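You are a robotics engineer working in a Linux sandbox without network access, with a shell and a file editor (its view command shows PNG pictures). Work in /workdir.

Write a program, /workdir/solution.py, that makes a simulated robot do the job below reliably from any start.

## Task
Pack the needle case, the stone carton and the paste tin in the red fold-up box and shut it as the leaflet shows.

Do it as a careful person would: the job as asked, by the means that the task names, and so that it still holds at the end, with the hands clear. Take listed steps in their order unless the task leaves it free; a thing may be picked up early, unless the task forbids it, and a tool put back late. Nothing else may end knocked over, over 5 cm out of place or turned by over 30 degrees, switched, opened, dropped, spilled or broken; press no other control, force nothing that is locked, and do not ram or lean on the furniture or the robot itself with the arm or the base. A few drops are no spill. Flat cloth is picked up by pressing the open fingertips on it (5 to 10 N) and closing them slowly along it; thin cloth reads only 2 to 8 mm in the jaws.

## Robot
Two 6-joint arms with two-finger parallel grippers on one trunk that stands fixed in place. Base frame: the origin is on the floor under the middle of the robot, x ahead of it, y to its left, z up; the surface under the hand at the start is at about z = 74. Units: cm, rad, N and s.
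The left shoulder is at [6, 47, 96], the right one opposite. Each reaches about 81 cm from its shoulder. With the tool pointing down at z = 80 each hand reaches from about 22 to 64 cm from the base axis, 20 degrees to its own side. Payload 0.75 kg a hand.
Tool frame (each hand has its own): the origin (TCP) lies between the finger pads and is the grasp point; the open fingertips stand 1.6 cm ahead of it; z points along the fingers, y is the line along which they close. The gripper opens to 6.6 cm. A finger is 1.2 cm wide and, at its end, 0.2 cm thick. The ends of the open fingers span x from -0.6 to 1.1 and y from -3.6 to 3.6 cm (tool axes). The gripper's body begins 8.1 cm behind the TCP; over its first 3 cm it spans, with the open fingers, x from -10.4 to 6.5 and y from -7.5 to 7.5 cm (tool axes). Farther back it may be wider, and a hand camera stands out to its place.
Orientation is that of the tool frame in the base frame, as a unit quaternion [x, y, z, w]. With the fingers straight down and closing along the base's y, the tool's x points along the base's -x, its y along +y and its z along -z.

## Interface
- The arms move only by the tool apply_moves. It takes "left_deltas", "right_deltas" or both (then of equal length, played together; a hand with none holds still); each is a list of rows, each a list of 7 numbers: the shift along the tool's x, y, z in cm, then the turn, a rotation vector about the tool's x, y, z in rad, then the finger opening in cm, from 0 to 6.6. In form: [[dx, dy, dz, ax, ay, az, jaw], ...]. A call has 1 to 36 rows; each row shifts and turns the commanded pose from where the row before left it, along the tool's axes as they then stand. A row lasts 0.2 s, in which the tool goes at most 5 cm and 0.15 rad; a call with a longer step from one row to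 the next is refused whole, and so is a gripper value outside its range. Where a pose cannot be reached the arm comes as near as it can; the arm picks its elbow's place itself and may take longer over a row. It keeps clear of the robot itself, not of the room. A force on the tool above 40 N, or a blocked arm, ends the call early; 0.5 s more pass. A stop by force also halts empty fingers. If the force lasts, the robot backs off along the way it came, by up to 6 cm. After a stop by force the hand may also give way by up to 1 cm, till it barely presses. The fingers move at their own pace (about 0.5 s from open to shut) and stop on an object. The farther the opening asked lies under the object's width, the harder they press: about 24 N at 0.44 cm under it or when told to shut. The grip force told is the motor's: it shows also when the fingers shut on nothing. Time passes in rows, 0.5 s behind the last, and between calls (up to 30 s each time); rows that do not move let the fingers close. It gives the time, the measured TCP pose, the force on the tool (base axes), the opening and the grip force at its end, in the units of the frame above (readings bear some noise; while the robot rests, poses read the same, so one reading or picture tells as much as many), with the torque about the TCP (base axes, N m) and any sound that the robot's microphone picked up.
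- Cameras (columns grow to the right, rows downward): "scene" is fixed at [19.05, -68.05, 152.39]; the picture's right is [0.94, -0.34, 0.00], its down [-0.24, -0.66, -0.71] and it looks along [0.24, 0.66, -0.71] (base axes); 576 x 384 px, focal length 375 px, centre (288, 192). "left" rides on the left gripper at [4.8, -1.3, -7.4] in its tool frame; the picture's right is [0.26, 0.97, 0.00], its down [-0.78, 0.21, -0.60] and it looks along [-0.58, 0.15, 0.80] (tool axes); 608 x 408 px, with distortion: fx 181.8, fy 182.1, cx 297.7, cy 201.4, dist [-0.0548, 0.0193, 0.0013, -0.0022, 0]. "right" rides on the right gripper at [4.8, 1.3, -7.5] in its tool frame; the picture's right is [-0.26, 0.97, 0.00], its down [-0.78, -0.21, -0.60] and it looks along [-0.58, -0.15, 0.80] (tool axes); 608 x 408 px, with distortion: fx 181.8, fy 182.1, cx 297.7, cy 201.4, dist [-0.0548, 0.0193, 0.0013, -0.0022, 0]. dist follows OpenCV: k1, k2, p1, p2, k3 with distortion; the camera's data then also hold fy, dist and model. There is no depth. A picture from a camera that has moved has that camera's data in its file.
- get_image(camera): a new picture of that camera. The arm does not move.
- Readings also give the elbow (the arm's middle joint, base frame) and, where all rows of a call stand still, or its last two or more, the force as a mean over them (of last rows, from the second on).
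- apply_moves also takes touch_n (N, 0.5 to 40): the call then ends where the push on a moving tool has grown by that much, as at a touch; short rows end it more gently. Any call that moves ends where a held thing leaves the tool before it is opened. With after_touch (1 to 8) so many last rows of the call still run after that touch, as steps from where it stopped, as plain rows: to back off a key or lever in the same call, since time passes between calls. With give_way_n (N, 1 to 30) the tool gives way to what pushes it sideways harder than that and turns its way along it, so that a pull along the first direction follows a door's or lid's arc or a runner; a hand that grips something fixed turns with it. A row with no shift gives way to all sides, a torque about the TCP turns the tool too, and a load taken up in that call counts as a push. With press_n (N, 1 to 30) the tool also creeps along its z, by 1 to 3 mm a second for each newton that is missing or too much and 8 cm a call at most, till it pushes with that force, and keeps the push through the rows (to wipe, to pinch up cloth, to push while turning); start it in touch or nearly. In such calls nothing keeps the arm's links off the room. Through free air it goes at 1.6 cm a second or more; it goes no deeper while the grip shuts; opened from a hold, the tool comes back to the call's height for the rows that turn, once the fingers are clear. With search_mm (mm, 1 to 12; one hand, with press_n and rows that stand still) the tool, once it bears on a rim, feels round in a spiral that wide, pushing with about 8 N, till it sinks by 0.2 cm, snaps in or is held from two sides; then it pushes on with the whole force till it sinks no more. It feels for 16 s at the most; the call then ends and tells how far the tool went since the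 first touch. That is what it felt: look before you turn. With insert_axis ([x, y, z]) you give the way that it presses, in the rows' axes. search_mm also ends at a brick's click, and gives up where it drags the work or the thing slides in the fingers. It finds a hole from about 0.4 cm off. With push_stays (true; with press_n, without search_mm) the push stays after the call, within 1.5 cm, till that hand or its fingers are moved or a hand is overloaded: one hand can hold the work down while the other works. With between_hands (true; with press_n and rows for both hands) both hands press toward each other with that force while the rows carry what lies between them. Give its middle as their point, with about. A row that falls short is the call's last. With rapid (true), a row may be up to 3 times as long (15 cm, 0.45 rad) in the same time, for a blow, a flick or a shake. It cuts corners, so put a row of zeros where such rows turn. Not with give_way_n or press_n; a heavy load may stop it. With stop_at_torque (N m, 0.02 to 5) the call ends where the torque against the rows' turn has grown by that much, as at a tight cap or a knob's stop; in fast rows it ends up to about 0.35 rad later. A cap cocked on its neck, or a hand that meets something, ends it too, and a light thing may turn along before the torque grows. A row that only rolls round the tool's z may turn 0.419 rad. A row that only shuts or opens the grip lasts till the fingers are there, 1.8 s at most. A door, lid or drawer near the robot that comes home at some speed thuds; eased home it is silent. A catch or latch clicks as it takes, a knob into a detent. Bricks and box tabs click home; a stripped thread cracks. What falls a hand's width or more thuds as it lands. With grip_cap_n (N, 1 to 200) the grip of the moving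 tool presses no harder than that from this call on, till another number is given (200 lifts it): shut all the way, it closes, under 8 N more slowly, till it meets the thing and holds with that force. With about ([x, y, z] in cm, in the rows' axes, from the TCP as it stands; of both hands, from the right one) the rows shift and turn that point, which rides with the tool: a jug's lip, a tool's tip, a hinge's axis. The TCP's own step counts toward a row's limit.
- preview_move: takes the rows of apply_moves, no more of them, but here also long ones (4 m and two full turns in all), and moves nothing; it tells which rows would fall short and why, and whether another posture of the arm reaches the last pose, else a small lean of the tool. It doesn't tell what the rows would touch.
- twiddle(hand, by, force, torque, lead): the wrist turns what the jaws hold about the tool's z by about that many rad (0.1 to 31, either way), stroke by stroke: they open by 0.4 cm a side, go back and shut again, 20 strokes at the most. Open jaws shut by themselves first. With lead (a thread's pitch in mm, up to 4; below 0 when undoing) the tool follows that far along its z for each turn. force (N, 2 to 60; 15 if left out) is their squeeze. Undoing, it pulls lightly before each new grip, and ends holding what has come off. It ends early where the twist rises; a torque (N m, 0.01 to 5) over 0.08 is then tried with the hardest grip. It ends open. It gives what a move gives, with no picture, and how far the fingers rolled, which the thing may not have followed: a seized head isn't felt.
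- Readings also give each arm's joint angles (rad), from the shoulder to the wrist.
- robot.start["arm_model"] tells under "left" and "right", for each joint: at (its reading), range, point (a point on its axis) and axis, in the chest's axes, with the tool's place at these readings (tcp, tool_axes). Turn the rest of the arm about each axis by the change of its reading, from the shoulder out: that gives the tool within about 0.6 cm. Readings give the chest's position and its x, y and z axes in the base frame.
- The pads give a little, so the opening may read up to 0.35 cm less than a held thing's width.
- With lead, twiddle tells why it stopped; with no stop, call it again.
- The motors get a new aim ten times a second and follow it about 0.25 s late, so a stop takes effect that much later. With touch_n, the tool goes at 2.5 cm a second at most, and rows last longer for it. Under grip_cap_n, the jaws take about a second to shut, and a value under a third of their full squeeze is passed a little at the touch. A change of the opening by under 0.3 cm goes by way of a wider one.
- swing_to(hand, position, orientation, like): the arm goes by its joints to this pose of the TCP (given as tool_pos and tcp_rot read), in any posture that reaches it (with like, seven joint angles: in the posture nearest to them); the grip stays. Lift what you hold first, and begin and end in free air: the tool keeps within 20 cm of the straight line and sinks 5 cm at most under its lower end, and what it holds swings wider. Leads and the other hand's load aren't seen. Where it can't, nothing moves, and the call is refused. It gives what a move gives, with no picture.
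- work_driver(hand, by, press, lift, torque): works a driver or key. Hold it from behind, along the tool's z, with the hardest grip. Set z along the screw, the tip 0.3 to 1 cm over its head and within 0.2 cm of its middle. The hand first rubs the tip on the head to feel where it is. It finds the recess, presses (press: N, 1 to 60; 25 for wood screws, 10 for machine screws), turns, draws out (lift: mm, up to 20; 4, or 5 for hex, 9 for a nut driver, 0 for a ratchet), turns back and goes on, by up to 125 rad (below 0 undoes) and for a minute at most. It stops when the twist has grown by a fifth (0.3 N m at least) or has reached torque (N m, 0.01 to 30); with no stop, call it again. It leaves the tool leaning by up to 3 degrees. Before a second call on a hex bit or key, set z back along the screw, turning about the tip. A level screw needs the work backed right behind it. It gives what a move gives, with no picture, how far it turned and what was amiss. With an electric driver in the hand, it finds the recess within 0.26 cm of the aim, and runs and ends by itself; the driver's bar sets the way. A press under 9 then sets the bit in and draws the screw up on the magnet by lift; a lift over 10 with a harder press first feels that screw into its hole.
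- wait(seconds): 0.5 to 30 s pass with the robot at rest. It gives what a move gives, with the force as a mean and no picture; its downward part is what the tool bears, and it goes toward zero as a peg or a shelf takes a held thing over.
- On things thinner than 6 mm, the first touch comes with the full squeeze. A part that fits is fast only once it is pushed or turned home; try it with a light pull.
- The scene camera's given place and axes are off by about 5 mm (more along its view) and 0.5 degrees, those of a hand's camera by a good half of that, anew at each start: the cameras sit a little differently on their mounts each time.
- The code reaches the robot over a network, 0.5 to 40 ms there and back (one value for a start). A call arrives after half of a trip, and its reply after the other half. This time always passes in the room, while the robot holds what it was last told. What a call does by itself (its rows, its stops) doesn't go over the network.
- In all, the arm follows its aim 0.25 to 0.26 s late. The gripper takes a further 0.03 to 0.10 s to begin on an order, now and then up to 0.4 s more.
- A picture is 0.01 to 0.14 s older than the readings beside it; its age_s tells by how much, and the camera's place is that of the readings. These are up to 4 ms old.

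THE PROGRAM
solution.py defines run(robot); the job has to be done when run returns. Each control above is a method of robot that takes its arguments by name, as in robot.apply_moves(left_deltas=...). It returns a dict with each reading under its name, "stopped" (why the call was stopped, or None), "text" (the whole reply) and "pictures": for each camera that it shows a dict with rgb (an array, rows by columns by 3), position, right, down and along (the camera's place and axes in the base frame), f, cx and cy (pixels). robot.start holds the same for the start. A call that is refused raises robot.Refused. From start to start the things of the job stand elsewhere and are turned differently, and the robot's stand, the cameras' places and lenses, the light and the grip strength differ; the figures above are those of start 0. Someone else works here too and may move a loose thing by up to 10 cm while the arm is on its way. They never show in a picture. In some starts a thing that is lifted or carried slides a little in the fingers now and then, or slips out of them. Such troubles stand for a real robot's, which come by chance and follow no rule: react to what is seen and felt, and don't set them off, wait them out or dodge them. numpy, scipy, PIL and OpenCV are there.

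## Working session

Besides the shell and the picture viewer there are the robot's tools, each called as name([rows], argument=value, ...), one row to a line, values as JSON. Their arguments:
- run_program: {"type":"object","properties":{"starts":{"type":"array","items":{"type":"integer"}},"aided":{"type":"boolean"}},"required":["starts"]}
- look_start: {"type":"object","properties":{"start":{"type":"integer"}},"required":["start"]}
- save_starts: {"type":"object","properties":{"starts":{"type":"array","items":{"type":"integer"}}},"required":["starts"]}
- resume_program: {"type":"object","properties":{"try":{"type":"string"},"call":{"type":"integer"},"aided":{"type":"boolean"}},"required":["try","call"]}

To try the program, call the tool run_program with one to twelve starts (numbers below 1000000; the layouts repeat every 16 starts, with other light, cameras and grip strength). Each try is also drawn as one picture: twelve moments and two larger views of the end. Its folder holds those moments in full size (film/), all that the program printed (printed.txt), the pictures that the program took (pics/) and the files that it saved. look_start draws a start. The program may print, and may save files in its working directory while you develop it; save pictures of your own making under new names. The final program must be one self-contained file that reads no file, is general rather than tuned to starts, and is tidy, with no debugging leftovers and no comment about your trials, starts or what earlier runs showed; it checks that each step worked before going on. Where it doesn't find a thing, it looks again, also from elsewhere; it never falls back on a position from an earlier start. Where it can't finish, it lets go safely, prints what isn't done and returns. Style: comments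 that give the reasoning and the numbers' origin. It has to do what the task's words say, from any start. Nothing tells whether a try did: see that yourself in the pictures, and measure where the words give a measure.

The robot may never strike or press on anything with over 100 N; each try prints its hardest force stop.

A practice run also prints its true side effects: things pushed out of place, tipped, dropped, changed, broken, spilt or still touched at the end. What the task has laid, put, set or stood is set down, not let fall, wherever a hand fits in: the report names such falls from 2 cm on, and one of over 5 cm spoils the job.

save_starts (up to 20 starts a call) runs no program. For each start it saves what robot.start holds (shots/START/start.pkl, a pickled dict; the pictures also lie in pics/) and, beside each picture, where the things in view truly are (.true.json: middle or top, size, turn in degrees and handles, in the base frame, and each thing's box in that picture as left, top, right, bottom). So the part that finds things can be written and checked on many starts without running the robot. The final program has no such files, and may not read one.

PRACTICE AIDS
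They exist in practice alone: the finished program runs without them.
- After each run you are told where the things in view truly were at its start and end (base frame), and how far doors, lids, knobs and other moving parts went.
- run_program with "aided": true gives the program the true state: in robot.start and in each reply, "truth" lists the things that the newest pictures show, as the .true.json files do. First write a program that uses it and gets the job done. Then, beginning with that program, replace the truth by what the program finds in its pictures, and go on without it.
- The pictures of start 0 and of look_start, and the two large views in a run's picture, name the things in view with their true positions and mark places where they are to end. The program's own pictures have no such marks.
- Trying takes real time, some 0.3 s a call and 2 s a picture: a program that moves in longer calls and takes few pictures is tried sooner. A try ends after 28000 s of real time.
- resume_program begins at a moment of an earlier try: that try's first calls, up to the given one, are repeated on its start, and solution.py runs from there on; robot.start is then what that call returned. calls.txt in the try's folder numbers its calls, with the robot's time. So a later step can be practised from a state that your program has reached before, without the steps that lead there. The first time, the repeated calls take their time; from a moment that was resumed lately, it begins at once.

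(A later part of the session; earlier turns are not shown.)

```bash
cd /workdir && cat src/7_folds.py
```

```text
# ---------------------------------------------------------------------------------------------------- working card
# Angles, forces and waiting times here were found by trial on this card. Waiting at the widest angle lets a crease
# set, so that it springs back less.

class Stance:
    """A hand at the crease frame C: jaws across the crease, camera toward the shoulder.

    The hand is tilted along the crease by the first of `tilts` with which it reaches all `spots` (x, z).
    """

    def __init__(self, arm, C, spots=(), lean=6, tilts=(0,)):
        self.arm, self.C, self.out, self.lean = arm, C, C[:3, 0], lean
        self.outer = 1 if np.cross(self.out, -UP) @ (arm.kin.shoulder - C[:3, 3]) > 0 else -1
        self.away = np.sign(C[:3, 1] @ (C[:3, 3] - arm.kin.shoulder))
        for self.tilt in tilts:
            if arm.reaches(*(self.at(*spot) for spot in spots)):
                break

    def at(self, x, z, lean=None, jaw=OPEN, finger=1):
        """Pose with the lowest corner of the outer (or inner, -1) finger's pad at (x, z), the hand leaning outward."""
        R = tool_axes(vec(0, self.away * sin(self.tilt), -cos(self.tilt)), AHEAD * self.outer)
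        R = self.C[:3, :3] @ about(LEFT, self.lean if lean is None else lean) @ R
        return with_tip(R, carry(self.C, (x, 0, z)) + UP * TIP_HALF * abs(R[2, 0]), self.outer * finger, jaw)

    def tip(self):
        """Where that corner of the outer finger is by the readings, in the frame C."""
        T = inverse(self.C) @ self.arm.actual
        return carry(T, TIP + vec(0, self.outer * self.arm.width / 2, 0)) - UP * TIP_HALF * abs(T[2, 0])

    def radial(self, angle):
        return self.out * cos(angle) + UP * sin(angle)


def lean_at(arm, point):
    """How far the hand leans out over an edge: enough to keep the inner finger off the card, less if room is scarce."""
    return float(np.interp(min(point[0] - 24, arm.leaflet_x - 2 - point[0]), [0, 1], [4, 6]))


def pressing_pose(arm, point, tilt):
    """Shut fingers on flat card; the hand is tilted back toward its own end and leans off what stands near."""
    away = -LEFT * arm.side
    R = tool_axes(away * tan(tilt) - UP, np.cross(UP, away))
    poses = [with_tip(about(LEFT, lean * np.sign(36 - point[0])) @ R, point + UP * (CARD + TIP_HALF * sin(tilt)))
             for lean in range(20)]
    return next(filter(arm.has_room, poses), poses[0])


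def least_tilt(arm, points, tilt):
    """The least tilt, from the given one on, with which the hand presses at all the points and rises from them."""
    while tilt < 42 and not arm.reaches(*(raised(pressing_pose(arm, p, tilt), h) for p in points for h in (0, 12))):
        tilt += 4
    return tilt


def press(robot, poses, force, against=NO_PUSH):
    """Press down at {arm: pose}; `against` is a sideways force that meets what the other hand will do."""
    for arm in poses:
        arm.jaw = 0.0
    robot.travel({arm: raised(T, 9) for arm, T in poses.items()})
    robot.follow({arm: [raised(T, 1), raised(T, 0.55), raised(T, 0.15), (raised(T, 0.15), 0.0, -UP * force),
                        (raised(T, 0.15), 0.0, against - UP * force)] for arm, T in poses.items()})


def hold_down(robot, arm, point, force=20, against=NO_PUSH, tilt=32):
    """Pin the card to the table. The tilt leaves room for the other hand."""
    press(robot, {arm: pressing_pose(arm, point, least_tilt(arm, [point], tilt))}, force, against)


def drag(robot, box, shift, hands):
    """Slide the box by (x, y, yaw) with a fingertip at each of {arm: y}; the pads grip better than the table."""
    paths, ends = {}, {}
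    for arm, y in hands.items():
        points = [carry(lying(*box.place + share * shift), (0, y, 0)) for share in np.linspace(0, 1, 11)]
        tilt, way = least_tilt(arm, points[::5], 10), points[-1] - points[0]
        heading = way / max(np.linalg.norm(way), 0.8)
        paths[arm] = [(raised(pressing_pose(arm, p, tilt), 0.15), 0.0, 5 * heading - 14 * UP) for p in points]
        ends[arm] = way + 0.35 * heading        # the play in the joints, which the readings do not show
    press(robot, {arm: raised(path[0][0], -0.15) for arm, path in paths.items()}, 14)
    ends = {arm: carry(arm.actual, TIP) + way for arm, way in ends.items()}
    robot.follow(paths, speed=5)
    for _ in range(3):
        short = {arm: (end - carry(arm.actual, TIP)) * [1, 1, 0] for arm, end in ends.items()}
        if np.abs([*short.values()]).max() < 0.25:
            break
        robot.follow({arm: [pose(position=np.clip(short[arm], -1, 1)) @ arm.goal] for arm in hands}, speed=3)
    box.place = box.place + shift
    robot.lift(hands, 10)


def heave(robot, arm, C, reach, angle, push=(12, 15, 14), tilts=(16, 24, 32, 40)):
    """Swing flat card about the line C by its edge, `reach` away.

    No finger gets under card that lies flat. But a pad that pushes on the edge, against the hand that holds the
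    card down, carries it up by friction. `push` is that force at 0, 20 and 45 degrees.
    """
    spots = [(reach + 1, 0), (reach + 1, 7), (reach * cos(angle), reach * sin(angle) + 3)]
    s = Stance(arm, C, spots, lean_at(arm, carry(C, (reach, 0, 0))), tilts)
    arm.jaw, beside = OPEN, s.at(reach + 0.8, 0)
    robot.travel({arm: raised(beside, 8)})
    robot.move(arm, raised(beside, 2.6), raised(beside, 2), raised(beside, 1.5))
    dev.tip(s, "above")  # dev
    x = reach + 0.8 + 0.8 * (reach + 0.8 - s.tip()[0])     # moves end up to 0.5 cm off
    robot.move(arm, s.at(x, 1.3), s.at(x, 0.8), s.at(x, 0.1), (s.at(x, 0), OPEN, -5 * UP), speed=3)
    dev.tip(s, "low")  # dev
    dev.visual(s)  # dev
    # The jaws move more finely than the arm, so they bring the pad along the table to the edge.
    floor, jaw = s.tip()[2], float(np.clip(OPEN - 2 * (s.tip()[0] - reach + 0.4), 3.2, 5.6))
    robot.move(arm, *[(s.at(x - (OPEN - w) / 2, floor, jaw=w), w, -4 * UP) for w in np.linspace(OPEN, jaw, 4)[1:]])
    dev.tip(s, "edge")  # dev
    T = s.at(reach, floor, jaw=jaw)
    robot.move(arm, (T, jaw, -5 * s.out - 5 * UP), (T, jaw, -push[0] * s.out - 3 * UP), speed=3)
    dev.tip(s, "down")  # dev
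    dev.visual(s)  # dev

    def at(a):
        return s.at(reach * cos(a), reach * sin(a) + floor, jaw=jaw)

    arc = [(at(a), jaw, min(1.5, a / 8) * s.radial(a + 90) - np.interp(a, [0, 20, 45], push) * s.radial(a))
           for a in np.linspace(0, angle, 13)]
    robot.move(arm, *arc, speed=7)
    robot.wait(2)
    dev.tip(s, "top", snap=True)  # dev
    T = at(0.45 * angle)
    robot.move(arm, *[(A, jaw, force / 2) for A, _, force in arc[-2:5:-1]], (T, jaw, NO_PUSH), (T, OPEN), raised(T, 3))


def sweep(robot, arm, C, width, first, final, force):
    """Fold a panel that already stands `first` degrees off the table over to `final`, and press it there."""
    def corner(a):
        return width * cos(a) + CARD / 2 * sin(a), width * sin(a) + CARD / 2 * (1 - cos(a))

    x, z = corner(first)
    spots = [(width + 1, 0), (0, width), (width * cos(final), 2)]
    s = Stance(arm, C, spots, lean_at(arm, carry(C, (x, 0, 0))), (30, 38))
    depth = min(z - 0.15, 1.2)      # how far down the pad reaches past the edge
    arm.jaw = OPEN
    robot.travel({arm: s.at(x + 0.8, 8)})
    robot.move(arm, s.at(x + 0.8, z - depth + 1.3))
    T = s.at(x, z - depth)
    robot.move(arm, s.at(x + 0.7, z - depth), T, (T, OPEN, -5.4 * s.out), speed=3)
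    dev.tip(s, "edge")  # dev
    way = []
    for a in np.linspace(first, final, 22)[1:]:
        # Up to square the edge rides on the pad, held by friction; beyond it the fingertip bears on the panel.
        d, (x, z) = np.interp(a, [45, 85], [depth, 1.2]), corner(a)
        x, z = (x - d * sin(s.lean), z - d) if a < 85 else (x - d * cos(a), z - d * sin(a))
        push = 5 * s.radial(a + 90) - np.interp(a, [30, 70], [7.2, 0]) * s.radial(a)
        push *= np.interp(a, [first, first + 12, 120, 150], [0.7, 1, 1, force / 5])
        jaw = float(np.interp(a, [50, 100], [OPEN, 3.2]))       # keeps the inner finger off the other hand
        way.append((s.at(x, z, jaw=jaw), jaw, push))
    robot.move(arm, *way, speed=5)
    robot.wait(10)
    dev.tip(s, "over", snap=True)  # dev
    robot.move(arm, *[(T, jaw, NO_PUSH) for T, jaw, _ in way[:9:-2]], (s.at(2.5, 7), OPEN), s.at(2.5, 9))


def twist_ear(robot, arm, box, name, final, seconds):
    """Straddle an ear from above and twist it in about its upright crease."""
    s, end, side = (1 if name.endswith("+") else -1), (-1 if name.startswith("front") else 1), "side" + name[-1]

    def at(angle, tilt, sense):
        # The wrist's range does not allow the hand to line up with an ear that is bent outward.
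        T, lined_up = (box.panel(name, {side: 90, name: a}) for a in (angle, max(angle, 0)))
        edge, inward = carry(T, (13.8 * s, end * (EAR_Y + 3.3), CARD / 2)), lined_up[:3, 2]
        # Tilt toward the shoulder gains reach, but across the ear it would bend the side wall at first.
        home = unit((arm.kin.shoulder - edge) * [1, 1, 0])
        home -= inward * max(home @ inward, -np.interp(angle, [40, 80], [0, 0.7]))
        R = tool_axes(-s * T[:3, 0] - home * tan(tilt), sense * inward)
        return with_tip(R, edge + R[:, 2] * 1.5)

    # Of the two ways round, the one with the long bracket pointing away from the other hand is tried first.
    senses = sorted((1, -1), key=lambda sense: at(70, 0, sense)[:3, 0] @ box.way(0, end))
    choices = [(tilt, sense) for tilt in (0, 8, 14, 20, 26) for sense in senses]
    how = next((how for how in choices if arm.reaches(
        raised(at(box.angles[name], *how), 5), *(at(a, *how) for a in np.linspace(box.angles[name], final, 16)))), None)
    if not how:
        raise Stuck(f"the {arm.name} hand does not reach the {name[:-1]}")
    arm.jaw = 5.5
    robot.travel({arm: raised(at(box.angles[name], *how), 5)})
    look(robot, box, [arm], {side: box.angles[side], name: box.angles[name]})
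    first, rest = box.angles[name], 0.56 * final
    T = at(first, *how)
    # The jaws stay wider than the card, so that it can slide in them; the fingers are 2 cm wide where they meet it.
    way = [(at(a, *how), (0.45 if a < 45 else 0.85) + 2 * tan(max(-a, 0))) for a in np.linspace(first, final, 15)]
    robot.move(arm, raised(T, 3), T, way[0], T, T, *way, speed=7)
    robot.wait(seconds)
    dev.snap(name, arm)  # dev
    T = at(rest, *how)
    robot.move(arm, *[at(a, *how) for a in np.linspace(final, rest, 6)], (T, 2.5), raised(T, 5))
    box.angles[name] = rest


def squeeze_ear(robot, arm, box, name):
    """With one finger outside the side wall, push the ear on with the other and press it to the wall."""
    s, end, side = (1 if name.endswith("+") else -1), (-1 if name.startswith("front") else 1), "side" + name[-1]
    wall, away = box.panel(side, {side: 90}), box.way(0, -end)
    R = tool_axes(away * tan(16) - s * wall[:3, 0], np.cross(UP, away))

    def at(y, jaw, clear=CARD / 2, up=0.0):
        return raised(with_tip(R, carry(wall, (11.5 * s, end * (EAR_Y + y), jaw / 2 - clear))), up), jaw

    arm.jaw = 5.3
    robot.travel({arm: at(5, 5.3, 1.4, 5)[0]})
    robot.move(arm, at(5, 5.3, 1.4), at(-3, 5.3, 1.4), *[at(-3, jaw) for jaw in np.linspace(4, 2, 4)], speed=7)
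    robot.wait(8)
    dev.snap(name, arm)  # dev
    robot.move(arm, at(-3, 4.0), at(-3, 5.3, 1.4), at(1, 5.3, 1.4), at(1, 5.3, 1.4, 5.5))
    box.angles[name] = 92


def nudge_side(robot, arm, box, name):
    """Push a side wall that has sagged a little past square."""
    s = Stance(arm, box.crease(name, -5), [(3, 3.5), (2.2, 9)], 0, (0, 10, 20, 30))
    above, beside, pushed = (s.at(x, z, jaw=4.5) for x, z in ((2.2, 9), (2.2, 3.6), (-0.1, 3.6)))
    arm.jaw = 4.5
    robot.travel({arm: above})
    robot.move(arm, beside, pushed, pushed, pushed, beside, above, speed=7)
    box.angles[name] = 85


class Hem:
    """A hand that holds the free end of a row of panels. A shape gives the angles of the row's creases."""
    DEPTH = 2.0     # how far the fingers reach in over the edge

    def __init__(self, arm, box, row, width):
        self.arm, self.box, self.row, self.width = arm, box, row, width
        self.stance = Stance(arm, box.crease(row[0]))

    def at(self, shape, jaw=None, back=0.0):
        """Pose and opening with the edge on the outer finger's pad."""
        _, crease, axis, _ = PANELS[self.row[-1]]
        T = inverse(self.stance.C) @ self.box.panel(self.row[-1], dict(zip(self.row, shape)))
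        x, _, z = carry(T, crease * [1, 1, 0] + np.cross(UP, axis) * self.width)
        # Near the table the hand cannot lie as flat as the card, and the jaws stay open by what that takes.
        slope = max(np.interp(z, [2, 10], [45, 25]), sum(shape))
        if jaw is None:
            jaw = CARD + self.DEPTH * tan(slope - sum(shape)) if slope > sum(shape) + 3 else 0.0
        x, z = x - self.DEPTH * cos(slope), max(z - self.DEPTH * sin(slope), 0.2)
        return self.stance.at(x + back, z, 90 - slope, max(jaw, CARD)), jaw

    def way(self, *shapes, push=NO_PUSH):
        shapes = between(shapes, 8)
        return [(*self.at(shape), push * (k + 1) / len(shapes)) for k, shape in enumerate(shapes)]

    def release(self, robot, shape):
        T, _ = self.at(shape)
        robot.move(self.arm, (T, 0.0, NO_PUSH), (T, 3.5), T, backed(T, 4))
        self.box.angles.update(zip(self.row, shape))


def curl_front(robot, arm, holder, box):
    """Scoop up the inner wall's raised edge and break all three creases of the front in."""
    hem = Hem(arm, box, ("front", "top", "inner"), INNER)
    now = [box.angles[name] for name in hem.row]
    T, arm.jaw = hem.at(now, 3.2, 2.8)
    robot.travel({arm: raised(T, 6)})
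    robot.move(arm, raised(T, 1), speed=6)
    robot.move(arm, T, hem.at(now, 3.2), hem.at(now, 2.3), hem.at(now), speed=3)
    dev.snap("taken", arm)  # dev
    # Pulled taut, the row bends at the front wall's foot; rolled toward the hand, it bends at the two outer creases.
    gripped, pulled, eased, curled, rest = (3, 23, 23), (50, 18, 18), (22, 25, 25), (20, 30, 92), (26, 15, 55)
    robot.move(arm, *hem.way(now, gripped), *hem.way(gripped, pulled, push=5 * hem.stance.radial(140)), speed=5)
    robot.wait(3)
    dev.snap("pulled", arm)  # dev
    robot.move(arm, *hem.way(pulled, eased), speed=5)
    robot.lift([holder], 9)
    robot.travel({holder: holder.parked()})
    robot.move(arm, *hem.way(eased, curled), speed=7)
    robot.wait(8)
    dev.snap("curled", arm)  # dev
    robot.move(arm, *hem.way(curled, rest), speed=7)
    hem.release(robot, rest)


def roll_front(robot, arm, holder, box, near):
    """Push the front wall up with the outer finger, bring the inner one down on the inner wall and squeeze."""
    s, first = Stance(arm, box.crease("front", -5 * near)), box.angles["front"]

    def on_wall(a, r):
        return r * cos(a) + CARD / 2 * sin(a), r * sin(a) + CARD / 2 * (1 - cos(a))

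    x, z = on_wall(first, 4.9)
    arm.jaw = OPEN
    robot.travel({arm: s.at(x + 2.5, z + 7, 25)})
    robot.move(arm, s.at(x + 1.5, 0.8, 30), speed=6)
    way = []
    for a, lean in zip(np.linspace(first, 88, 12), np.linspace(30, 60, 12)):
        x, z = on_wall(a, 4.9)
        x, z = (x - 1.2 * sin(lean), z - 1.2 * cos(lean)) if a + lean < 90 else on_wall(a, 3.8)
        way.append((s.at(x, max(z, 0.5), lean), OPEN, 4 * s.radial(a + 90)))
    robot.move(arm, *way, speed=5)
    dev.tip(s, "up", snap=True)  # dev
    # The hand rights itself about the outer fingertip, and the inner finger folds the inner wall over the ears.
    robot.move(arm, *[(s.at(0.25, z, lean, jaw), jaw, -3 * s.out - down * UP) for lean, jaw, z, down in (
        (56, 5.8, 4, 0), (52, 5.2, 4, 0), (47, 4.7, 4, 0), (42, 4.3, 4, 0), (33, 4.1, 4, 0), (25, 3.9, 3.9, 2),
        (12, 3.7, 3.6, 8), (3, 3.6, 3.4, 14))], speed=4)
    dev.tip(s, "over", snap=True)  # dev
    # Squeezing wedges the hand up, so it presses down and shuts only as far as it has got down.
    for _ in range(20):
        z = s.tip()[2]
        jaw = max(1.0, min(arm.width - 0.8, np.interp(z, [1.8, 2.6, 3.3], [1, 2, 3])))
        T = s.at(0.2, max(z - 0.2, 1.6), 0, arm.width)
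        robot.move(arm, (T, jaw, -np.interp(z, [1.6, 2.3], [2, 16]) * UP), *[T] * 5, speed=4, go_on=False)
        dev.tip(s, "squeeze")  # dev
        if arm.width < 1.5:
            break
    T = s.at(0.2, s.tip()[2], 0, 1.05)
    robot.move(arm, (T, 1.1, -2 * UP))
    dev.tip(s, "home", snap=True)  # dev
    # The tabs drop into their slots once the other hand presses the ridge flat while the jaws work the wall.
    robot.lift([holder], 7)
    R = about(LEFT, -15) @ pressing_pose(holder, box.at(0, 0), 25)[:3, :3]
    robot.clicked = False
    for inward in (0.05, -0.2, 0.35):
        middle = carry(inverse(box.frame) @ arm.actual, TIP)[1]
        B = pose(R, box.at(6 * near, middle + inward, 4.9) - R @ (TIP + AHEAD * TIP_HALF))
        robot.move(holder, raised(B, 2.5))
        robot.move(holder, raised(B, 0.8), B, (B, 0.0, -16 * UP), B, B, speed=4)
        for jaw in (0.0, 1.3, 0.0, 1.5):
            if not robot.clicked:
                robot.move(arm, (T, jaw), *[T] * 5)
                dev.tip(s, "jaw %g" % jaw, snap=True)  # dev
        if robot.clicked:
            robot.follow({arm: [(T, 1.5)] * 6, holder: [(B, 0.0, -22 * UP)] * 6})
            break
        robot.lift([holder], 2.5)
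    robot.lift([holder], 6)
    robot.move(arm, (T, 3.0 if robot.clicked else OPEN, NO_PUSH), T, T, raised(T, 8))


def grip_front(robot, arm, box):
    """Hold the box by its finished front wall, which is 1 cm thick."""
    T = Stance(arm, box.crease("front")).at(CARD / 2, 3.0, 0, 1.05)
    arm.jaw = 3.2
    robot.travel({arm: raised(T, 6)})
    robot.move(arm, T, (T, 0.6), T, T, (T, 0.6, -4 * UP))


def raise_back(robot, arm, box, near):
    """Take the near wing as a handle and swing the lid up about the back wall's crease."""
    wing = "wing" + SIGN[near]

    def at(back):
        # The hand pivots a little on the card as it goes, or the wrist would come to its end.
        T, slant = box.panel(wing, {**box.angles, "back": back}), np.interp(back, [30, 82], [48, 62])
        R = tool_axes(-near * T[:3, 0] * cos(slant) - T[:3, 1] * sin(slant), np.cross(UP, box.way(0, -1)))
        return with_tip(R, carry(T, (10.8 * near, 22.8, CARD / 2)))

    first = box.angles["back"]
    T, arm.jaw = at(first), 3.0
    robot.travel({arm: raised(T, 6)})
    robot.move(arm, T, (T, 0.0), T, T, speed=6)
    dev.say("   wing", arm.width)  # dev
    robot.move(arm, *[at(a) for a in np.linspace(first, 82, 11)], speed=9)
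    dev.snap("lifted", None)  # dev
    T = at(36)
    robot.move(arm, *[at(a) for a in (70, 58, 46)], T, (T, 3.0), T, T, backed(T, 7), speed=9)


def fold_flap(robot, arm, box):
    """Take the flap, which now stands free in the air, and curl it over."""
    hem = Hem(arm, box, ("back", "lid", "flap"), FLAP)
    back, lid, flap = (box.angles[name] for name in hem.row)
    now, rest = (back - 2, lid, max(35 - back - lid, flap)), (30, 3, 66)
    T, arm.jaw = hem.at(now)[0], OPEN
    robot.travel({arm: backed(T, 6)})
    robot.move(arm, T, (T, 0.0), T, T, T)
    dev.say("   flap", arm.width)  # dev
    robot.move(arm, *hem.way(now, (20, 12, 30), (14, 8, 115)), speed=9)
    robot.wait(3)
    dev.snap("curled", arm)  # dev
    robot.move(arm, *hem.way((14, 8, 115), rest), speed=9)
    hem.release(robot, rest)


def shut_lid(robot, fore_arm, aft_arm, box):
    """One hand brings the lid over and holds the rear corner; the other steers the flap in behind the front wall."""
    fore, rear = Stance(fore_arm, box.crease("front")), Stance(aft_arm, box.crease("back"))

    def under_lid(back, lid, r, lean, jaw, off=0.3):
        """The inner finger on the lid's outside, r from its crease."""
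        x = WALL * cos(back) + r * cos(back + lid) + off * sin(back + lid)
        z = WALL * sin(back) + r * sin(back + lid) - off * cos(back + lid) + CARD / 2
        return rear.at(x, z, lean, jaw, -1), jaw

    def on_lid(gape, lean, jaw, r=14.1):
        """The other hand's inner finger on top of the lid, which gapes by that angle."""
        return fore.at(r * cos(gape) - 2 * WALL_Y, HEIGHT + r * sin(gape), lean, jaw, -1), jaw

    # A fingertip before the front wall keeps the box from sliding while the lid is pushed up from behind.
    fore_arm.jaw = aft_arm.jaw = 0.0
    back, lid = box.angles["back"], box.angles["lid"]
    T, _ = under_lid(back - 4, lid, 13.3, 68, 0.0, 1.0)
    robot.travel({fore_arm: fore.at(2.5, 9, 50, 0), aft_arm: backed(T, 8)})
    robot.follow({fore_arm: [fore.at(2.5, 3.5, 50, 0), fore.at(0.45, 3, 50, 0)], aft_arm: [backed(T, 4), T]})
    shapes = [(50, 10, 13, 68, 0), (62, 28, 11, 66, 1), (72, 38, 7.5, 65, 5.5), (80, 40, 5.8, 65, OPEN)]
    shapes = [(back, lid, 13.3, 68, 0)] + [shape for shape in shapes[:-1] if shape[0] > back] + shapes[-1:]
    robot.move(aft_arm, *[under_lid(*shape) for shape in between(shapes, 4)])
    dev.snap("raised", None)  # dev
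    # With the outer fingertip on the back wall the hand tips forward, and the inner finger takes the lid down.
    robot.move(aft_arm, (rear.at(0.1, 3.8, 65), OPEN, -2.5 * rear.out), speed=4)
    robot.move(aft_arm, *[rear.at(0.1, 3.8, lean) for lean in np.linspace(60, 33, 6)], speed=5)
    dev.tip(rear, "low", snap=fore_arm)  # dev
    # The flap rests at about 65 degrees and would miss the box: the outer finger holds it in as the lid goes down.
    robot.move(fore_arm, fore.at(5, 5, 50, 0), (fore.at(5, 14, 35, 0), 6.2), on_lid(44, 15, 6.2), speed=9)
    robot.move(fore_arm, on_lid(32, 15, 6.2), on_lid(25, 15, 6.2), on_lid(19, 16, 6.2), speed=5)
    dev.snap("at flap", fore_arm)  # dev
    shapes = [(19, 16, 6.2), (19, 20, 4.7), (19, 31, 3.4), (18, 45, 2.6)]
    robot.move(fore_arm, *[on_lid(*shape) for shape in between(shapes, 4)], speed=4)
    dev.snap("pushed", fore_arm)  # dev
    robot.move(fore_arm, on_lid(14, 45, 2.6), on_lid(10.5, 44, 2.6), speed=3)
    dev.snap("entered", fore_arm)  # dev
    robot.move(aft_arm, rear.at(0.15, 3.8, 24), (rear.at(0.15, 3.7, 14), OPEN, -3 * UP - 1.5 * rear.out), speed=5)
    # Nothing stops the lid when it is level, so it is pressed down by position.
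    T = on_lid(0, 40, 0.0, 14.0)[0]
    robot.move(fore_arm, backed(fore_arm.goal, 3), on_lid(20, 40, 0.0, 13.5), raised(T, 1.5), raised(T, 0.3), speed=5)
    robot.lower_to(fore_arm, T, 0.3)
    dev.tip(fore, "shut", snap=True)  # dev
    T = aft_arm.goal
    robot.move(aft_arm, (T, OPEN, -5 * rear.out), T, T, (T, OPEN, NO_PUSH), backed(T, 2), backed(T, 10))
    robot.lift([fore_arm], 10)
```

```bash
cd /workdir && cat src/8_job.py
```

```text
# ---------------------------------------------------------------------------------------------------- the job

def look(robot, box, cameras, *guesses, scan=()):
    """Update the model from new pictures; each guess is {crease: angle} for a state that the box may be in."""
    pictures = [robot.picture(camera) for camera in cameras]
    if box.fit(pictures, guesses, scan):
        return
    if None not in cameras:
        pictures.append(robot.picture())
    believed = box.place
    box.search(pictures)
    if not box.fit(pictures, guesses, scan):
        box.place = believed
        raise Stuck("the box does not look as it should")


def viewing_pose(arm, point, distance=26, tilt=22):
    """A pose from which the camera has `point` in the part of its picture that the fingers leave clear."""
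    away = -LEFT * arm.side
    axes = [tool_axes(away * tan(angle) - UP, np.cross(UP, away)) for angle in range(tilt, 60, 4)]
    poses = [pose(R, point - R @ (arm.mount[:3, 3] + distance * vec(-0.17, 0, 1))) for R in axes]
    return next(filter(arm.reaches, poses), poses[0])


def leaflet_foot(picture, box):
    """The x at which the leaflet meets the table, told by its nearest red drawing, which shows up to 5 cm beyond."""
    red = (picture.from_above(picture.red) > 0.5) & ~footprint(flat_outlines(box.place), 2) & (MAP[..., 0] > 50)
    red = cv2.morphologyEx(red.astype(np.uint8), cv2.MORPH_OPEN, np.ones((2, 2), np.uint8)) > 0
    return MAP[red][:, 0].min(initial=90) - 5


class Job:
    """The fore arm is the one at the front wall's end of the box, the aft arm the one at the lid's end."""
    # Where the box's origin is put along y (toward the fore arm), so that both arms reach what a stage needs.
    SIDES_Y, EARS_Y, CURL_Y, ROLL_Y, WINGS_Y = 7, 1, 9, 3, 9

    def __init__(self, link):
        self.robot, self.locked = Robot(link), ()
        # The slots keep the things 1.8 cm from the wings and leave room for the opening fingers, in this order.
        self.items = [Item("needle case", (12.5, 3.4, 1.9), "blue", (-4.3, 0.2, 90)),
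                      Item("stone carton", (8.5, 3.0, 2.0), "yellow", (2.5, 3.3, 0)),
                      Item("paste tin", (5.4, 5.4, 2.0), "green", (2.4, -2.4, 90))]

    def stages(self):
        return [("find the box and the things", self.survey), ("make room", self.make_room),
                ("fold up the sides", self.sides), ("fold in the ears", self.ears),
                ("crease the front wall", self.crease_front), ("lock the front wall", self.lock_front),
                ("fold the lid's wings", self.wings), ("pack the things", self.pack),
                ("raise the back wall and fold the flap", self.back_and_flap), ("shut the lid", self.lid)]

    def until(self, done, action, *args):
        """Do something, up to four times, till the pictures bear it out."""
        for _ in range(4):
            try:
                action(*args)
            except Stuck as trouble:
                print("Trying again:", trouble)
                self.let_go()
                self.look_afresh()
            if done():
                return
            dev.say("NOT DONE", action.__name__, args)  # dev
        raise Stuck("four attempts did not do it")

    def let_go(self):
        """Take all force off, open the jaws a little, draw back and park."""
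        robot = self.robot
        for arm in robot.arms:
            T = arm.goal
            robot.move(arm, (T, arm.jaw, NO_PUSH), (T, min(OPEN, arm.width + 1.5)), T, T, backed(T, 2))
            rise(robot, arm, 14)
        robot.travel({arm: arm.parked() for arm in robot.arms})

    def look_afresh(self):
        """After a mishap any crease that has been worked on, and is not locked, may stand elsewhere."""
        loose = [name for name, angle in self.box.angles.items() if abs(angle) > 3 and name not in self.locked]
        self.inspect({self.fore: -8, self.aft: 14}, distance=36, scan=loose)

    def inspect(self, ys, *guesses, scan=(), distance=26):
        """Look at the box, each camera of {arm: y} at that place on its middle line."""
        for arm in ys:
            arm.jaw = OPEN
        self.robot.travel({arm: viewing_pose(arm, self.box.at(0, y, 2), distance) for arm, y in ys.items()})
        look(self.robot, self.box, list(ys), *guesses, scan=scan)

    def work_place(self, y, edge=None, far=False):
        """Where the box should lie for a stage; with `edge`, for lifting its far or near edge, that far out.

        A finger beside the near edge needs the table under it (x = 25.7 or more is safe) and the gripper has to
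        clear the platform; beside the far edge it needs 1.8 cm before the leaflet.
        """
        x = min(38.3, self.foot - 14.7) if edge is None else min(26.5 + edge, self.foot - (1.8 if far else 0.7) - edge)
        return vec(x, y * self.fore.side, self.box.place[2] + wrapped(self.yaw - self.box.place[2]))

    def bring(self, place):
        """Slide the box to a place, unless it is there."""
        box, hands = self.box, {self.fore: -1, self.aft: 22}
        for slack in (1, 1, 1.3, 2):
            # Only across the table is the room scarce.
            if (np.abs(place - box.place) < slack * vec(0.5 if self.foot < 58 else 0.9, 1.5, 3)).all():
                return
            drag(self.robot, box, place - box.place, hands)
            look(self.robot, box, hands)
        raise Stuck("the box does not slide to where it is wanted")

    def survey(self):
        robot = self.robot
        self.box = box = calibrate(robot)
        # The box is turned the shorter way round till it lies along the table; `near` is the sign of its near side.
        self.near = 1 if cos(box.place[2]) < 0 else -1
        self.yaw = 180 if self.near > 0 else 0
        self.fore, self.aft = robot.arms[::self.near]
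        pictures = [robot.picture(camera) for camera in (None, *robot.arms)]
        self.foot = self.fore.leaflet_x = self.aft.leaflet_x = leaflet_foot(pictures[0], box)
        dev.say("   foot", self.foot)  # dev
        for item in self.items:
            find_item(robot, item, pictures)

    def needed_room(self):
        """Map of what the blank will slide over, and of the lane in which a hand scoops up the front wall."""
        stops = [self.box.place, self.work_place(self.SIDES_Y, SIDE_X + SIDE), self.work_place(self.EARS_Y),
                 self.work_place(self.CURL_Y)]
        outlines = [outline for place in [stops[0]] + between(stops, 8) for outline in flat_outlines(place)]
        return footprint(outlines + [carry(lying(*stops[-1]), [(-3, 0, 0), (3, 0, 0), (3, -28, 0), (-3, -28, 0)])], 2)

    def others(self, item):
        return [other for other in self.items if other is not item]

    def set_aside(self, item):
        """Carry a thing to the nearest free place at an end of the table."""
        taken = self.needed_room() | footprint([other.outline_at(other.place) for other in self.others(item)], 2.5)
        places = [vec(x, y * np.sign(item.place[1]), yaw)
                  for x in range(30, 52, 2) for y in range(33, 48, 2) for yaw in (0, 90)]
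        for place in sorted(places, key=lambda place: item.apart(place, item.place)):
            x, y = np.abs(item.outline_at(place)).T
            if (x.min() > 27 and y.max() < 50 and not (footprint([item.outline_at(place)], 1) & taken).any()
                    and plan_grasp(self.robot, self.box, item, self.others(item), place)):
                return move_item(self.robot, self.box, item, self.others(item), place)
        raise Stuck(f"there is no free place for the {item.name}")

    def make_room(self):
        for item in self.items:
            def clear():
                return not (footprint([item.outline_at(item.place)]) & self.needed_room()).any()

            if not clear():
                self.until(clear, self.set_aside, item)

    def fold_pair(self, kind, far_arm, y, middle, crease, width, final, force):
        """Fold up the two sides or the two wings. Each hand keeps to its own half of the box.

        Each panel is first pinned while the rest of the box is tipped up about its crease, which leaves it standing
        10 to 15 degrees off the table; from there a pad can sweep it over.
        """
        robot, box, near = self.robot, self.box, self.near
        hands, tries = {near: robot.other(far_arm), -near: far_arm}, {near: 0, -near: 0}
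        names = {s: kind + sign for s, sign in SIGN.items()}

        def tip():
            # The flatter panel is pinned. The more the other one stands up already, the better the pad takes it.
            s = min(tries, key=lambda s: box.angles[names[s]] + 2 * tries[s])
            tries[s] += 1
            self.bring(self.work_place(y, crease + width, far=s == near))
            C = box.crease(names[s], middle, inward=True)
            hold_down(robot, hands[s], box.at(s * (crease + 2.3), middle), 20, 5 * C[:3, 0], 30)
            heave(robot, hands[-s], C, 2 * crease + width, 47)
            robot.lift([hands[s]], 9)
            look(robot, box, robot.arms, *({names[s]: a, names[-s]: box.angles[names[-s]]} for a in (14, 0)))

        def fold(s, name):
            self.bring(self.work_place(y, crease + width, far=s != near))
            stagger = 2 * box.way(0, 1)[1] * hands[s].side      # each hand a little toward its own shoulder
            C = box.crease(name, middle + stagger)
            hold_down(robot, hands[-s], box.at(-4.5 * s, middle - stagger), 20, 4 * C[:3, 0])
            sweep(robot, hands[s], C, width, box.angles[name], final, force)
            robot.lift([hands[-s]], 9)
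            look(robot, box, robot.arms, {name: 88}, {name: 55}, {name: box.angles[name]})

        for least, of in ((3, max), (7, min)):
            self.until(lambda: of(box.angles[name] for name in names.values()) > least, tip)
        for s in (-near, near):
            self.until(lambda: box.angles[names[s]] > 78, fold, s, names[s])

    def sides(self):
        self.fold_pair("side", self.fore, self.SIDES_Y, 0, SIDE_X, SIDE, 158, 8)

    def wings(self):
        self.fold_pair("wing", self.aft, self.WINGS_Y, 22, WING_X, WING, 150, 5)

    def ears(self):
        robot, box = self.robot, self.box

        def fold(end, arm, holder, y, least):
            self.bring(self.work_place(self.EARS_Y))
            pair = [end + sign for sign in "+-"]
            # Folding a side presses its ears on the table and leaves them bent outward, by up to 45 degrees.
            self.inspect({arm: 1.1 * y}, scan=pair)
            hold_down(robot, holder, box.at(0, -1.15 * y), 15)
            for name in pair:
                # The front ears get caught in the front wall. Those at the back have to stand square by
                # themselves, or the lid's wings would come down on them; so they are folded much further.
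                if box.angles[name] <= least and end == "front ear":
                    twist_ear(robot, arm, box, name, 142, 6)
                elif box.angles[name] <= least:
                    twist_ear(robot, arm, box, name, 115, 1)
                    squeeze_ear(robot, arm, box, name)
            robot.lift([holder], 10)
            self.inspect({arm: y, holder: -0.5 * y}, scan=pair)

        for end, *how, least in (("front ear", self.fore, self.aft, -9, 68), ("back ear", self.aft, self.fore, 9, 78)):
            self.until(lambda: min(box.angles[end + sign] for sign in "+-") > least, fold, end, *how, least)

    def crease_front(self):
        robot, box, fore, aft, angles = self.robot, self.box, self.fore, self.aft, self.box.angles

        def lift_edge():
            # The strip is short and stiff, so it takes more force than the whole box did.
            hold_down(robot, aft, box.at(0, 3), 27, 7 * box.way(0, -1), 34)
            self.inspect({fore: -15}, distance=20)
            heave(robot, fore, box.crease("top"), INNER + TOP_Y - INNER_Y, 72, (12, 16, 16), (0, 8, 16))
            robot.lift([aft], 10)
            self.inspect({fore: -15}, {"top": 10, "inner": 8}, {"top": 0, "inner": 0}, distance=20)

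        def curl():
            self.bring(self.work_place(self.CURL_Y))
            hold_down(robot, aft, box.at(0, 3), tilt=34)
            self.inspect({fore: -15}, distance=22)
            before = {name: angles[name] for name in ("front", "top", "inner")}
            curl_front(robot, fore, aft, box)
            self.inspect({fore: -13, aft: 3}, {name: angles[name] for name in before}, before)

        self.until(lambda: angles["top"] + angles["inner"] > 10, lift_edge)
        self.until(lambda: angles["front"] > 15 and angles["top"] + angles["inner"] > 45, curl)

    def lock_front(self):
        robot, box, fore, aft, angles = self.robot, self.box, self.fore, self.aft, self.box.angles
        locked = {"front": 90, "top": 86, "inner": 94, "front ear+": 90, "front ear-": 90, "side+": 89, "side-": 89}

        def roll():
            self.bring(self.work_place(self.ROLL_Y))
            hold_down(robot, aft, box.at(2 * self.near, 3), 20, 4 * box.way(0, -1), 34)
            for name in ("side+", "side-"):
                if angles[name] < 84:
                    nudge_side(robot, fore, box, name)
            rise(robot, fore, 14)
            self.inspect({fore: -13})
            roll_front(robot, fore, aft, box, self.near)
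            # Unless its tabs hold it, the wall springs back by 30 degrees or so.
            self.inspect({fore: -9, aft: 3}, locked, {"front": 58, "top": 45, "inner": 65})

        self.until(lambda: angles["front"] > 80 and angles["top"] + angles["inner"] > 160, roll)
        self.locked = locked

    def pack(self):
        robot, box = self.robot, self.box

        def slot(item):
            x, y, yaw = item.slot
            return vec(*box.at(x * self.near, y)[:2], box.place[2] + yaw)

        def put(item):
            if not plan_grasp(robot, box, item, self.others(item), slot(item)):
                self.set_aside(item)
            move_item(robot, box, item, self.others(item), slot(item))

        self.until(lambda: True, self.bring, self.work_place(self.ROLL_Y))
        for item in self.items:
            self.until(lambda: item.apart(item.place, slot(item)) < 1.0, put, item)

    def back_and_flap(self):
        robot, box, fore, aft, angles = self.robot, self.box, self.fore, self.aft, self.box.angles

        def look_at_lid(*guesses):
            aft.jaw = OPEN
            robot.travel({aft: viewing_pose(aft, box.at(0, 25, 8), 30, 30)})
            look(robot, box, [aft, None], *guesses)

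        def hold():
            if fore.goal[2, 3] > TABLE_Z + 7:
                self.inspect({fore: -8, aft: 22}, distance=34 if angles["back"] > 5 else 26)
                grip_front(robot, fore, box)

        def back():
            hold()
            raise_back(robot, aft, box, self.near)
            look_at_lid(*({"back": a, "lid": 0} for a in range(4, 45, 8)))

        def flap():
            hold()
            fold_flap(robot, aft, box)
            look_at_lid(*({"back": a, "lid": 3, "flap": b} for a in (20, 28, 36) for b in (65, 20)))

        self.until(lambda: angles["back"] + angles["lid"] > 17, back)
        self.until(lambda: angles["flap"] > 50, flap)
        robot.move(fore, (fore.goal, 3.2, NO_PUSH), fore.goal, fore.goal, raised(fore.goal, 8))

    def lid(self):
        robot, box, angles = self.robot, self.box, self.box.angles

        def shut():
            shut_lid(robot, self.fore, self.aft, box)
            robot.wait(5)       # a lid that does not hold has opened by then
            states = [(90, 90, 90), (85, 82, 70), (75, 65, 65), (55, 50, 65), (50, 25, 65)]
            self.inspect({self.fore: -8, self.aft: 8}, *(dict(zip(("back", "lid", "flap"), s)) for s in states),
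                         distance=34)

        self.until(lambda: angles["back"] > 82 and angles["back"] + angles["lid"] > 175, shut)


def run(robot):
    job = Job(robot)
    stages = job.stages()
    for number, (_, stage) in enumerate(stages):
        try:
            stage()
        except (Stuck, robot.Refused) as trouble:
            print(f"Stopped: {trouble}. Not done: " + "; ".join(text for text, _ in stages[number:]) + ".")
            break
    else:
        print("The three things are packed and the box is shut.")
    try:
        job.let_go()
    except (Stuck, robot.Refused) as trouble:
        print("The hands could not be parked:", trouble)
```

```bash
cd /workdir && cat src/4_arms.py
```

```text
# ---------------------------------------------------------------------------------------------------- the arms

OPEN = 6.6
TIP = vec(0.38, 0.0, 1.6)       # middle of the fingertips' end, in the tool frame
TIP_HALF = 0.52                 # half the width of that end
# The gripper as balls (x, y, z, radius) in the tool frame: its bar, the bracket behind, the camera and the wrist.
BODY = np.array([(0, y, -9.8, 2.4) for y in (-5.2, -2.6, 0, 2.6, 5.2)]
                + [(-7.8, 0, -11.0, 3.4), (4.8, 0, -8.3, 2.4), (0, 0, -14, 3.5), (0, 0, -20, 4)])
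PLATFORM_X, PLATFORM_Z = 17.8, 83.5     # front edge of the plate that the arms stand on
LEAFLET_LEAN = 28


def with_tip(R, point, finger=0, jaw=0.0):
    """Tool pose with the end of one finger's pad (+1 or -1; 0 for the middle between them) at `point`."""
    return pose(R, point - R @ (TIP + vec(0, finger * jaw / 2, 0)))


class Kinematics:
    """Closed-form model of an arm; lengths and ranges are those of robot.start["arm_model"]."""
    UPPER, CRANK, FORE, HAND = 30.59, 0.1959, 30.0, 19.98
    LOW = vec(-3.054, -1.815, 0.035, -3.054, -1.832, -3.054)
    HIGH = vec(3.054, 1.2217, 3.106, 3.054, 2.199, 3.054)

    def __init__(self, side):
        self.sense = -side      # the left arm's roll joints count the other way round
        self.shoulder = vec(6.0, 47.0 * side, 96.0)

    def links(self, q):
        """The tool's pose, each joint's axis and a point on it."""
        s = self.sense
        R1 = turn(UP * s * q[0])
        elbow = self.shoulder + self.UPPER * (R1 @ turn(LEFT * (q[1] + self.CRANK)))[:, 2]
        R3 = R1 @ turn(LEFT * (q[1] + q[2]))
        wrist = elbow + self.FORE * R3[:, 2]
        R4 = R3 @ turn(UP * s * q[3])
        R6 = R4 @ turn(LEFT * q[4]) @ turn(UP * s * q[5])
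        axes = np.array([s * UP, R1[:, 1], R1[:, 1], s * R3[:, 2], R4[:, 1], s * R6[:, 2]])
        points = np.array([self.shoulder, self.shoulder, elbow, wrist, wrist, wrist])
        return pose(R6, wrist + self.HAND * R6[:, 2]), axes, points

    def forward(self, q):
        return self.links(q)[0]

    def solve(self, T):
        """Joint angles for the tool pose T, with the elbow up; None if the arm is too short."""
        w = T[:3, 3] - self.HAND * T[:3, 2] - self.shoulder
        if np.linalg.norm(w) >= self.UPPER + self.FORE:
            return None
        bend = np.arccos((w @ w - self.UPPER ** 2 - self.FORE ** 2) / (2 * self.UPPER * self.FORE))
        lean = (np.arctan2(np.hypot(w[0], w[1]), w[2])
                - np.arctan2(self.FORE * np.sin(bend), self.UPPER + self.FORE * np.cos(bend)))
        s, heading = self.sense, np.arctan2(w[1], w[0])
        M = (turn(UP * heading) @ turn(LEFT * (lean + bend))).T @ T[:3, :3]
        return vec(s * heading, lean - self.CRANK, bend + self.CRANK, s * np.arctan2(M[1, 2], M[0, 2]),
                   np.arccos(np.clip(M[2, 2], -1, 1)), s * np.arctan2(M[2, 1], -M[2, 0]))


class Arm:
    """One arm. `goal` and `actual` are true tool poses; `aim` is the pose that the motors are told.

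    The joints are springs with friction. So the aim leads the goal by what the friction takes, and a force is
    made by letting it lead by the joint torques over the stiffness. Both were measured on this type of arm.
    """
    STIFFNESS = vec(250, 250, 300, 70, 80, 20)      # N m per rad

    def __init__(self, name, side, readings):
        self.name, self.side, self.kin = name, side, Kinematics(side)
        # True joint angles are the readings plus `offsets`. The camera's nominal mount is that of the data sheet.
        self.offsets = np.zeros(6)
        axes = [[0.26 * side, 0.966, 0], [-0.776, 0.208 * side, -0.595], [-0.575, 0.154 * side, 0.804]]
        u, _, vt = np.linalg.svd(np.transpose(axes))
        self.mount = pose(u @ vt, (4.83, -1.29 * side, -7.44))
        self.jaw = OPEN
        self.leaflet_x = np.inf
        self.passed = []
        self.read(readings)
        self.start_from_readings()

    def read(self, readings):
        self.joints = np.delete(readings[self.name + "_joint angles"], 2)      # the third reading is no joint
        self.width = readings[self.name + "_grip_width"]

    def start_from_readings(self):
        self.goal, self.heading, self.push = self.actual, np.zeros(6), NO_PUSH
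        self.lead = self.friction(self.joints)
        self.aim = self.kin.forward(self.joints + self.lead)
        self.aim_known = False

    @property
    def actual(self):
        return self.kin.forward(self.joints + self.offsets)

    def motor_joints(self, T):
        q = self.kin.solve(T)
        if q is None:
            raise Stuck(f"the {self.name} hand does not reach {np.round(T[:3, 3], 1)}")
        return q - self.offsets

    def reaches(self, *poses, margin=0.1):
        """Whether all joints stay `margin` rad from their ends, and from a straight elbow or wrist, at the poses."""
        for T in poses:
            if self.kin.solve(T) is None:
                return False
            q = self.motor_joints(T)
            if min(*(q - self.kin.LOW), *(self.kin.HIGH - q), q[2] - self.kin.CRANK - 0.12, q[4] - 0.03) < margin:
                return False
        return True

    def has_room(self, T):
        """Whether the gripper clears the leaflet and the platform, the latter by the motors' reckoning too."""
        (x, y, z), r = carry(T, BODY[:, :3]).T, BODY[:, 3]
        before_leaflet = (self.leaflet_x - x) * cos(LEAFLET_LEAN) + (z - TABLE_Z) * sin(LEAFLET_LEAN)
        if np.any((before_leaflet < r + 0.3) & (abs(y) < 24 + r)) or self.kin.solve(T) is None:
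            return False
        x = np.minimum(x, carry(self.kin.forward(self.motor_joints(T)), BODY[:, :3])[:, 0])
        return not np.any((x - r < PLATFORM_X + 1.1) & (z - r < PLATFORM_Z))

    def hull(self, T):
        """Centres and radii of balls that cover the gripper, the fingers and the forearm."""
        fingers = [(0, s * (self.jaw / 2 + y), z, r)
                   for s in (1, -1) for y, z, r in ((0.4, 0.9, 0.7), (1.0, -1.5, 1.5), (1.5, -4.5, 2.2))]
        balls = np.vstack([BODY, fingers])
        elbow, wrist = self.kin.links(self.motor_joints(T) + self.offsets)[2][2:4]
        return np.vstack([carry(T, balls[:, :3]), between([wrist, elbow], 5)]), np.r_[balls[:, 3], [3.4] * 5]

    def parked(self):
        """High at the arm's own end of the table, out of the way and looking toward the middle."""
        return pose(tool_axes(-UP, vec(0.6 * self.side, 1, 0)), (34, 38 * self.side, 100))

    def path(self, A, B, shares):
        """Poses on the way from A to B that is straight in joint space but never lower than the lower end."""
        a, b, floor = self.motor_joints(A), self.motor_joints(B), min(A[2, 3], B[2, 3])
        poses = [self.kin.forward(a + (b - a) * share + self.offsets) for share in shares]
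        lifted = [raised(T, max(0, floor - T[2, 3])) for T in poses]
        return [high if self.kin.solve(high) is not None else T for T, high in zip(poses, lifted)]

    def friction(self, q):
        """By how much each joint's aim has to lead for it to go on as it is heading. Sag grows with the reach."""
        r = np.linalg.norm((self.kin.links(q)[2][3] - self.kin.shoulder)[:2])
        rising = vec(0.22, 0.0, 0.15, 0.3, 0.5, 0.35)
        falling = vec(-0.3, -0.4 - 0.047 * r, -0.4 - 0.012 * r, -0.25, -0.2, -0.4)
        return np.radians((rising + falling) / 2 + self.heading * (rising - falling) / 2)

    def rows(self, points):
        """Rows for apply_moves that take the tool through [(pose, opening, push), ...]."""
        rows, joints = [], [self.motor_joints(T) for T in [self.goal] + [point[0] for point in points]]
        self.passed = []
        for (T, jaw, push), before, q in zip(points, joints, joints[1:]):
            tool, axes, anchors = self.kin.links(q)
            give = np.cross(axes, tool[:3, 3] - anchors) / 100 / self.STIFFNESS[:, None]      # rad per N
            # A joint's heading (-1 to 1) swings over within 0.1 degree of travel.
            for travel in (q - before, give @ (push - self.push)):
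                self.heading = np.clip(self.heading + travel / np.radians(0.1), -1, 1)
            self.lead = self.lead + np.clip(self.friction(q) + give @ push - self.lead, -0.03, 0.03)
            aim = self.kin.forward(np.clip(q + self.lead, self.kin.LOW + 0.003, self.kin.HIGH - 0.003))
            # A row may be 5 cm and 0.15 rad long.
            distance, angle = gap(self.aim, aim)
            step = difference(self.aim, aim) * min(1.0, 4.9 / (distance + 1e-9), 0.148 / (angle + 1e-9))
            rows.append([float(v) for v in (*step[:3], *np.radians(step[3:]), np.clip(jaw, 0, OPEN))])
            self.aim, self.goal, self.jaw, self.push = nudged(self.aim, step), T, jaw, push
            self.passed.append((self.aim, self.goal, self.jaw, self.push, self.lead, self.heading))
        return rows

    def end_at(self, row):
        """Take it that the last rows were played only up to this one, counted from 1."""
        self.aim, self.goal, self.jaw, self.push, self.lead, self.heading = self.passed[:row][-1]
        self.aim_known = False


class Robot:
    def __init__(self, link):
        self.link = link
        self.arms = Arm("left", 1, link.start), Arm("right", -1, link.start)
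        self.scene_place = None
        self.clicked = False

    def other(self, arm):
        return self.arms[arm is self.arms[0]]

    def note(self, reply):
        for arm in self.arms:
            arm.read(reply)
        self.clicked |= bool(re.search(r"heard:.*click", reply["text"]))
        return reply

    def picture(self, arm=None):
        """A new picture from the arm's camera, or from the fixed one."""
        name, place = (arm.name, arm.actual @ arm.mount) if arm else ("scene", self.scene_place)
        return Picture(self.link.get_image(camera=name)["pictures"][name], place)

    def wait(self, seconds):
        self.note(self.link.wait(seconds=seconds))

    def swing(self, arm, T):
        """Go to T by an absolute command, after which the motors' aim is known exactly."""
        q = arm.motor_joints(T)
        aim = arm.kin.forward(q)
        self.note(self.link.swing_to(hand=arm.name, position=aim[:3, 3].tolist(), like=np.insert(q, 2, 0).tolist(),
                                     orientation=Rotation.from_matrix(aim[:3, :3]).as_quat().tolist()))
        arm.aim, arm.goal, arm.lead, arm.heading, arm.push = aim, T, np.zeros(6), np.zeros(6), NO_PUSH
        arm.aim_known = True

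    def follow(self, paths, speed=8.0, go_on=True):
        """Play {arm: [pose or (pose, opening) or (pose, opening, push), ...]} at `speed` cm/s.

        Tells whether the paths were played to their ends. Card that slides in the jaws is reported as a thing
        that left the tool; with `go_on` the paths are taken up again after that.
        """
        fine, last = {arm: [] for arm in paths}, {arm: (arm.goal, arm.jaw, arm.push) for arm in paths}
        for points in zip(*paths.values()):
            points = [p if isinstance(p, tuple) else (p,) for p in points]
            points = {arm: p + last[arm][len(p):] for arm, p in zip(paths, points)}
            n = 1
            for arm in paths:
                (A, _, f), (B, _, g) = last[arm], points[arm]
                distance, angle = gap(A, B)
                n = max(n, distance / (0.2 * speed), angle / min(0.11, 0.02 * speed), np.linalg.norm(g - f) / 4)
            n = int(np.ceil(n - 1e-6))
            for arm in paths:
                (A, _, f), (B, jaw, g) = last[arm], points[arm]
                fine[arm] += [(blend(A, B, s), jaw, f + s * (g - f)) for s in np.arange(1, n + 1) / n]
            last = points
        for arm in paths:
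            for T, _, _ in fine[arm]:
                arm.motor_joints(T)     # a pose out of reach is found before anything moves
        done, count, mishaps = 0, len(next(iter(fine.values()))), 0
        while done < count:
            rows = {arm.name + "_deltas": arm.rows(fine[arm][done:done + 36]) for arm in paths}
            reply = self.note(self.link.apply_moves(**rows))
            short = re.search(r"out of reach.*?row (\d+)", reply["text"])
            if reply["stopped"]:
                # A stop resets the commands of both arms, so a hand that holds the box down has to press anew.
                pressing = {a: [(a.goal, a.jaw, a.push)] for a in self.arms if a not in paths and a.push.any()}
                for arm in self.arms:
                    arm.start_from_readings()
                if pressing:
                    self.follow(pressing)
                row = re.search(r"row (\d+).*left the tool", reply["stopped"])
                if not (go_on and row):
                    return False
                done = min(done + int(row.group(1)), count - 1)
            elif short:
                # A row that falls short ends the call, a little way off its aim.
                for arm in paths:
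                    arm.end_at(int(short.group(1)))
                done += int(short.group(1))
            else:
                done += 36
                continue
            mishaps += 1
            if mishaps > 3:
                return False
        return True

    def move(self, arm, *points, **how):
        return self.follow({arm: points}, **how)

    def clearance(self, A, B):
        """The least distance between the arms on their way from A to B, each of them {arm: pose}."""
        ways = ([arm.hull(T) for T in arm.path(A[arm], B[arm], np.linspace(0, 1, 16))] for arm in self.arms)
        return min(np.min(np.linalg.norm(P[:, None] - Q, axis=2) - r[:, None] - s) for (P, r), (Q, s) in zip(*ways))

    def travel(self, goals):
        """Go through free air to {arm: pose}. Where the arms would meet, they first draw back toward their ends."""
        now = {arm: arm.goal for arm in self.arms}
        then = {**now, **goals}
        free = [arm for arm in self.arms if arm in goals or arm.goal[2, 3] > TABLE_Z + 8 and not arm.push.any()]
        # They keep 1.5 cm apart, except on leaving or taking up places that are closer than that.
        wanted = [min(1.5, self.clearance(now, now) - 0.3), 1.5,
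                  min(1.5, self.clearance(then, then) - 0.3) if len(free) == len(goals) else 1.5]
        plans = [(self.clearance(now, then) - 1.5, [now, then])]
        for share in (0.1, 0.22, 0.45, 0.9):
            def drawn_back(poses):
                return {arm: arm.path(T, arm.parked(), [share])[0] if arm in free else T for arm, T in poses.items()}

            if plans[-1][0] < 0:
                stops = [now, drawn_back(now), drawn_back(then), {**drawn_back(now), **goals}]
                plans.append((min(self.clearance(A, B) - w for A, B, w in zip(stops, stops[1:], wanted)), stops))
        stops = max(plans, key=lambda plan: plan[0])[1]
        dev.say("   travel", np.round([c for c, _ in plans], 1), np.round(wanted, 1)) if min(plans[-1][0], min(wanted)) < 0 else None  # dev
        paths, even = {arm: [] for arm in (free if len(stops) > 2 else goals)}, np.linspace(0, 1, 30)
        for A, B in zip(stops, stops[1:]):
            # Rows are spaced so that the faster hand goes 3.2 cm or 0.1 rad in each.
            cost = np.max([[np.max(np.divide(gap(S, T), (3.2, 0.1))) for S, T in zip(poses, poses[1:])]
                           for poses in (arm.path(A[arm], B[arm], even) for arm in paths)], axis=0)
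            total = np.r_[0, np.cumsum(cost + 1e-6)]
            shares = np.interp(np.linspace(0, total[-1], int(total[-1]) + 2)[1:], total, even)
            for arm in paths:
                paths[arm] += arm.path(A[arm], B[arm], shares)
        if not self.follow(paths, speed=18):
            raise Stuck("a hand met something on its way")
        for arm in goals:
            if not arm.aim_known and arm.goal[2, 3] > TABLE_Z + 7:
                with suppress(self.link.Refused):
                    self.swing(arm, arm.goal)

    def lift(self, arms, height):
        """Take the push off and rise; gently at first, so that the card is not flicked."""
        self.follow({arm: [(arm.goal, arm.jaw, NO_PUSH)] + [raised(arm.goal, h) for h in (0.7, 1.5, height)]
                     for arm in arms})

    def lower_to(self, arm, T, start):
        """From `start` cm above T, lower the hand till the readings show it at T's height: moves end up to 0.5 off."""
        for _ in range(5):
            miss = arm.actual[2, 3] - T[2, 3]
            if miss < 0.05 or start < -1:
                break
            start -= max(0.8 * miss, 0.08)
            self.move(arm, raised(T, start), speed=2)
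```

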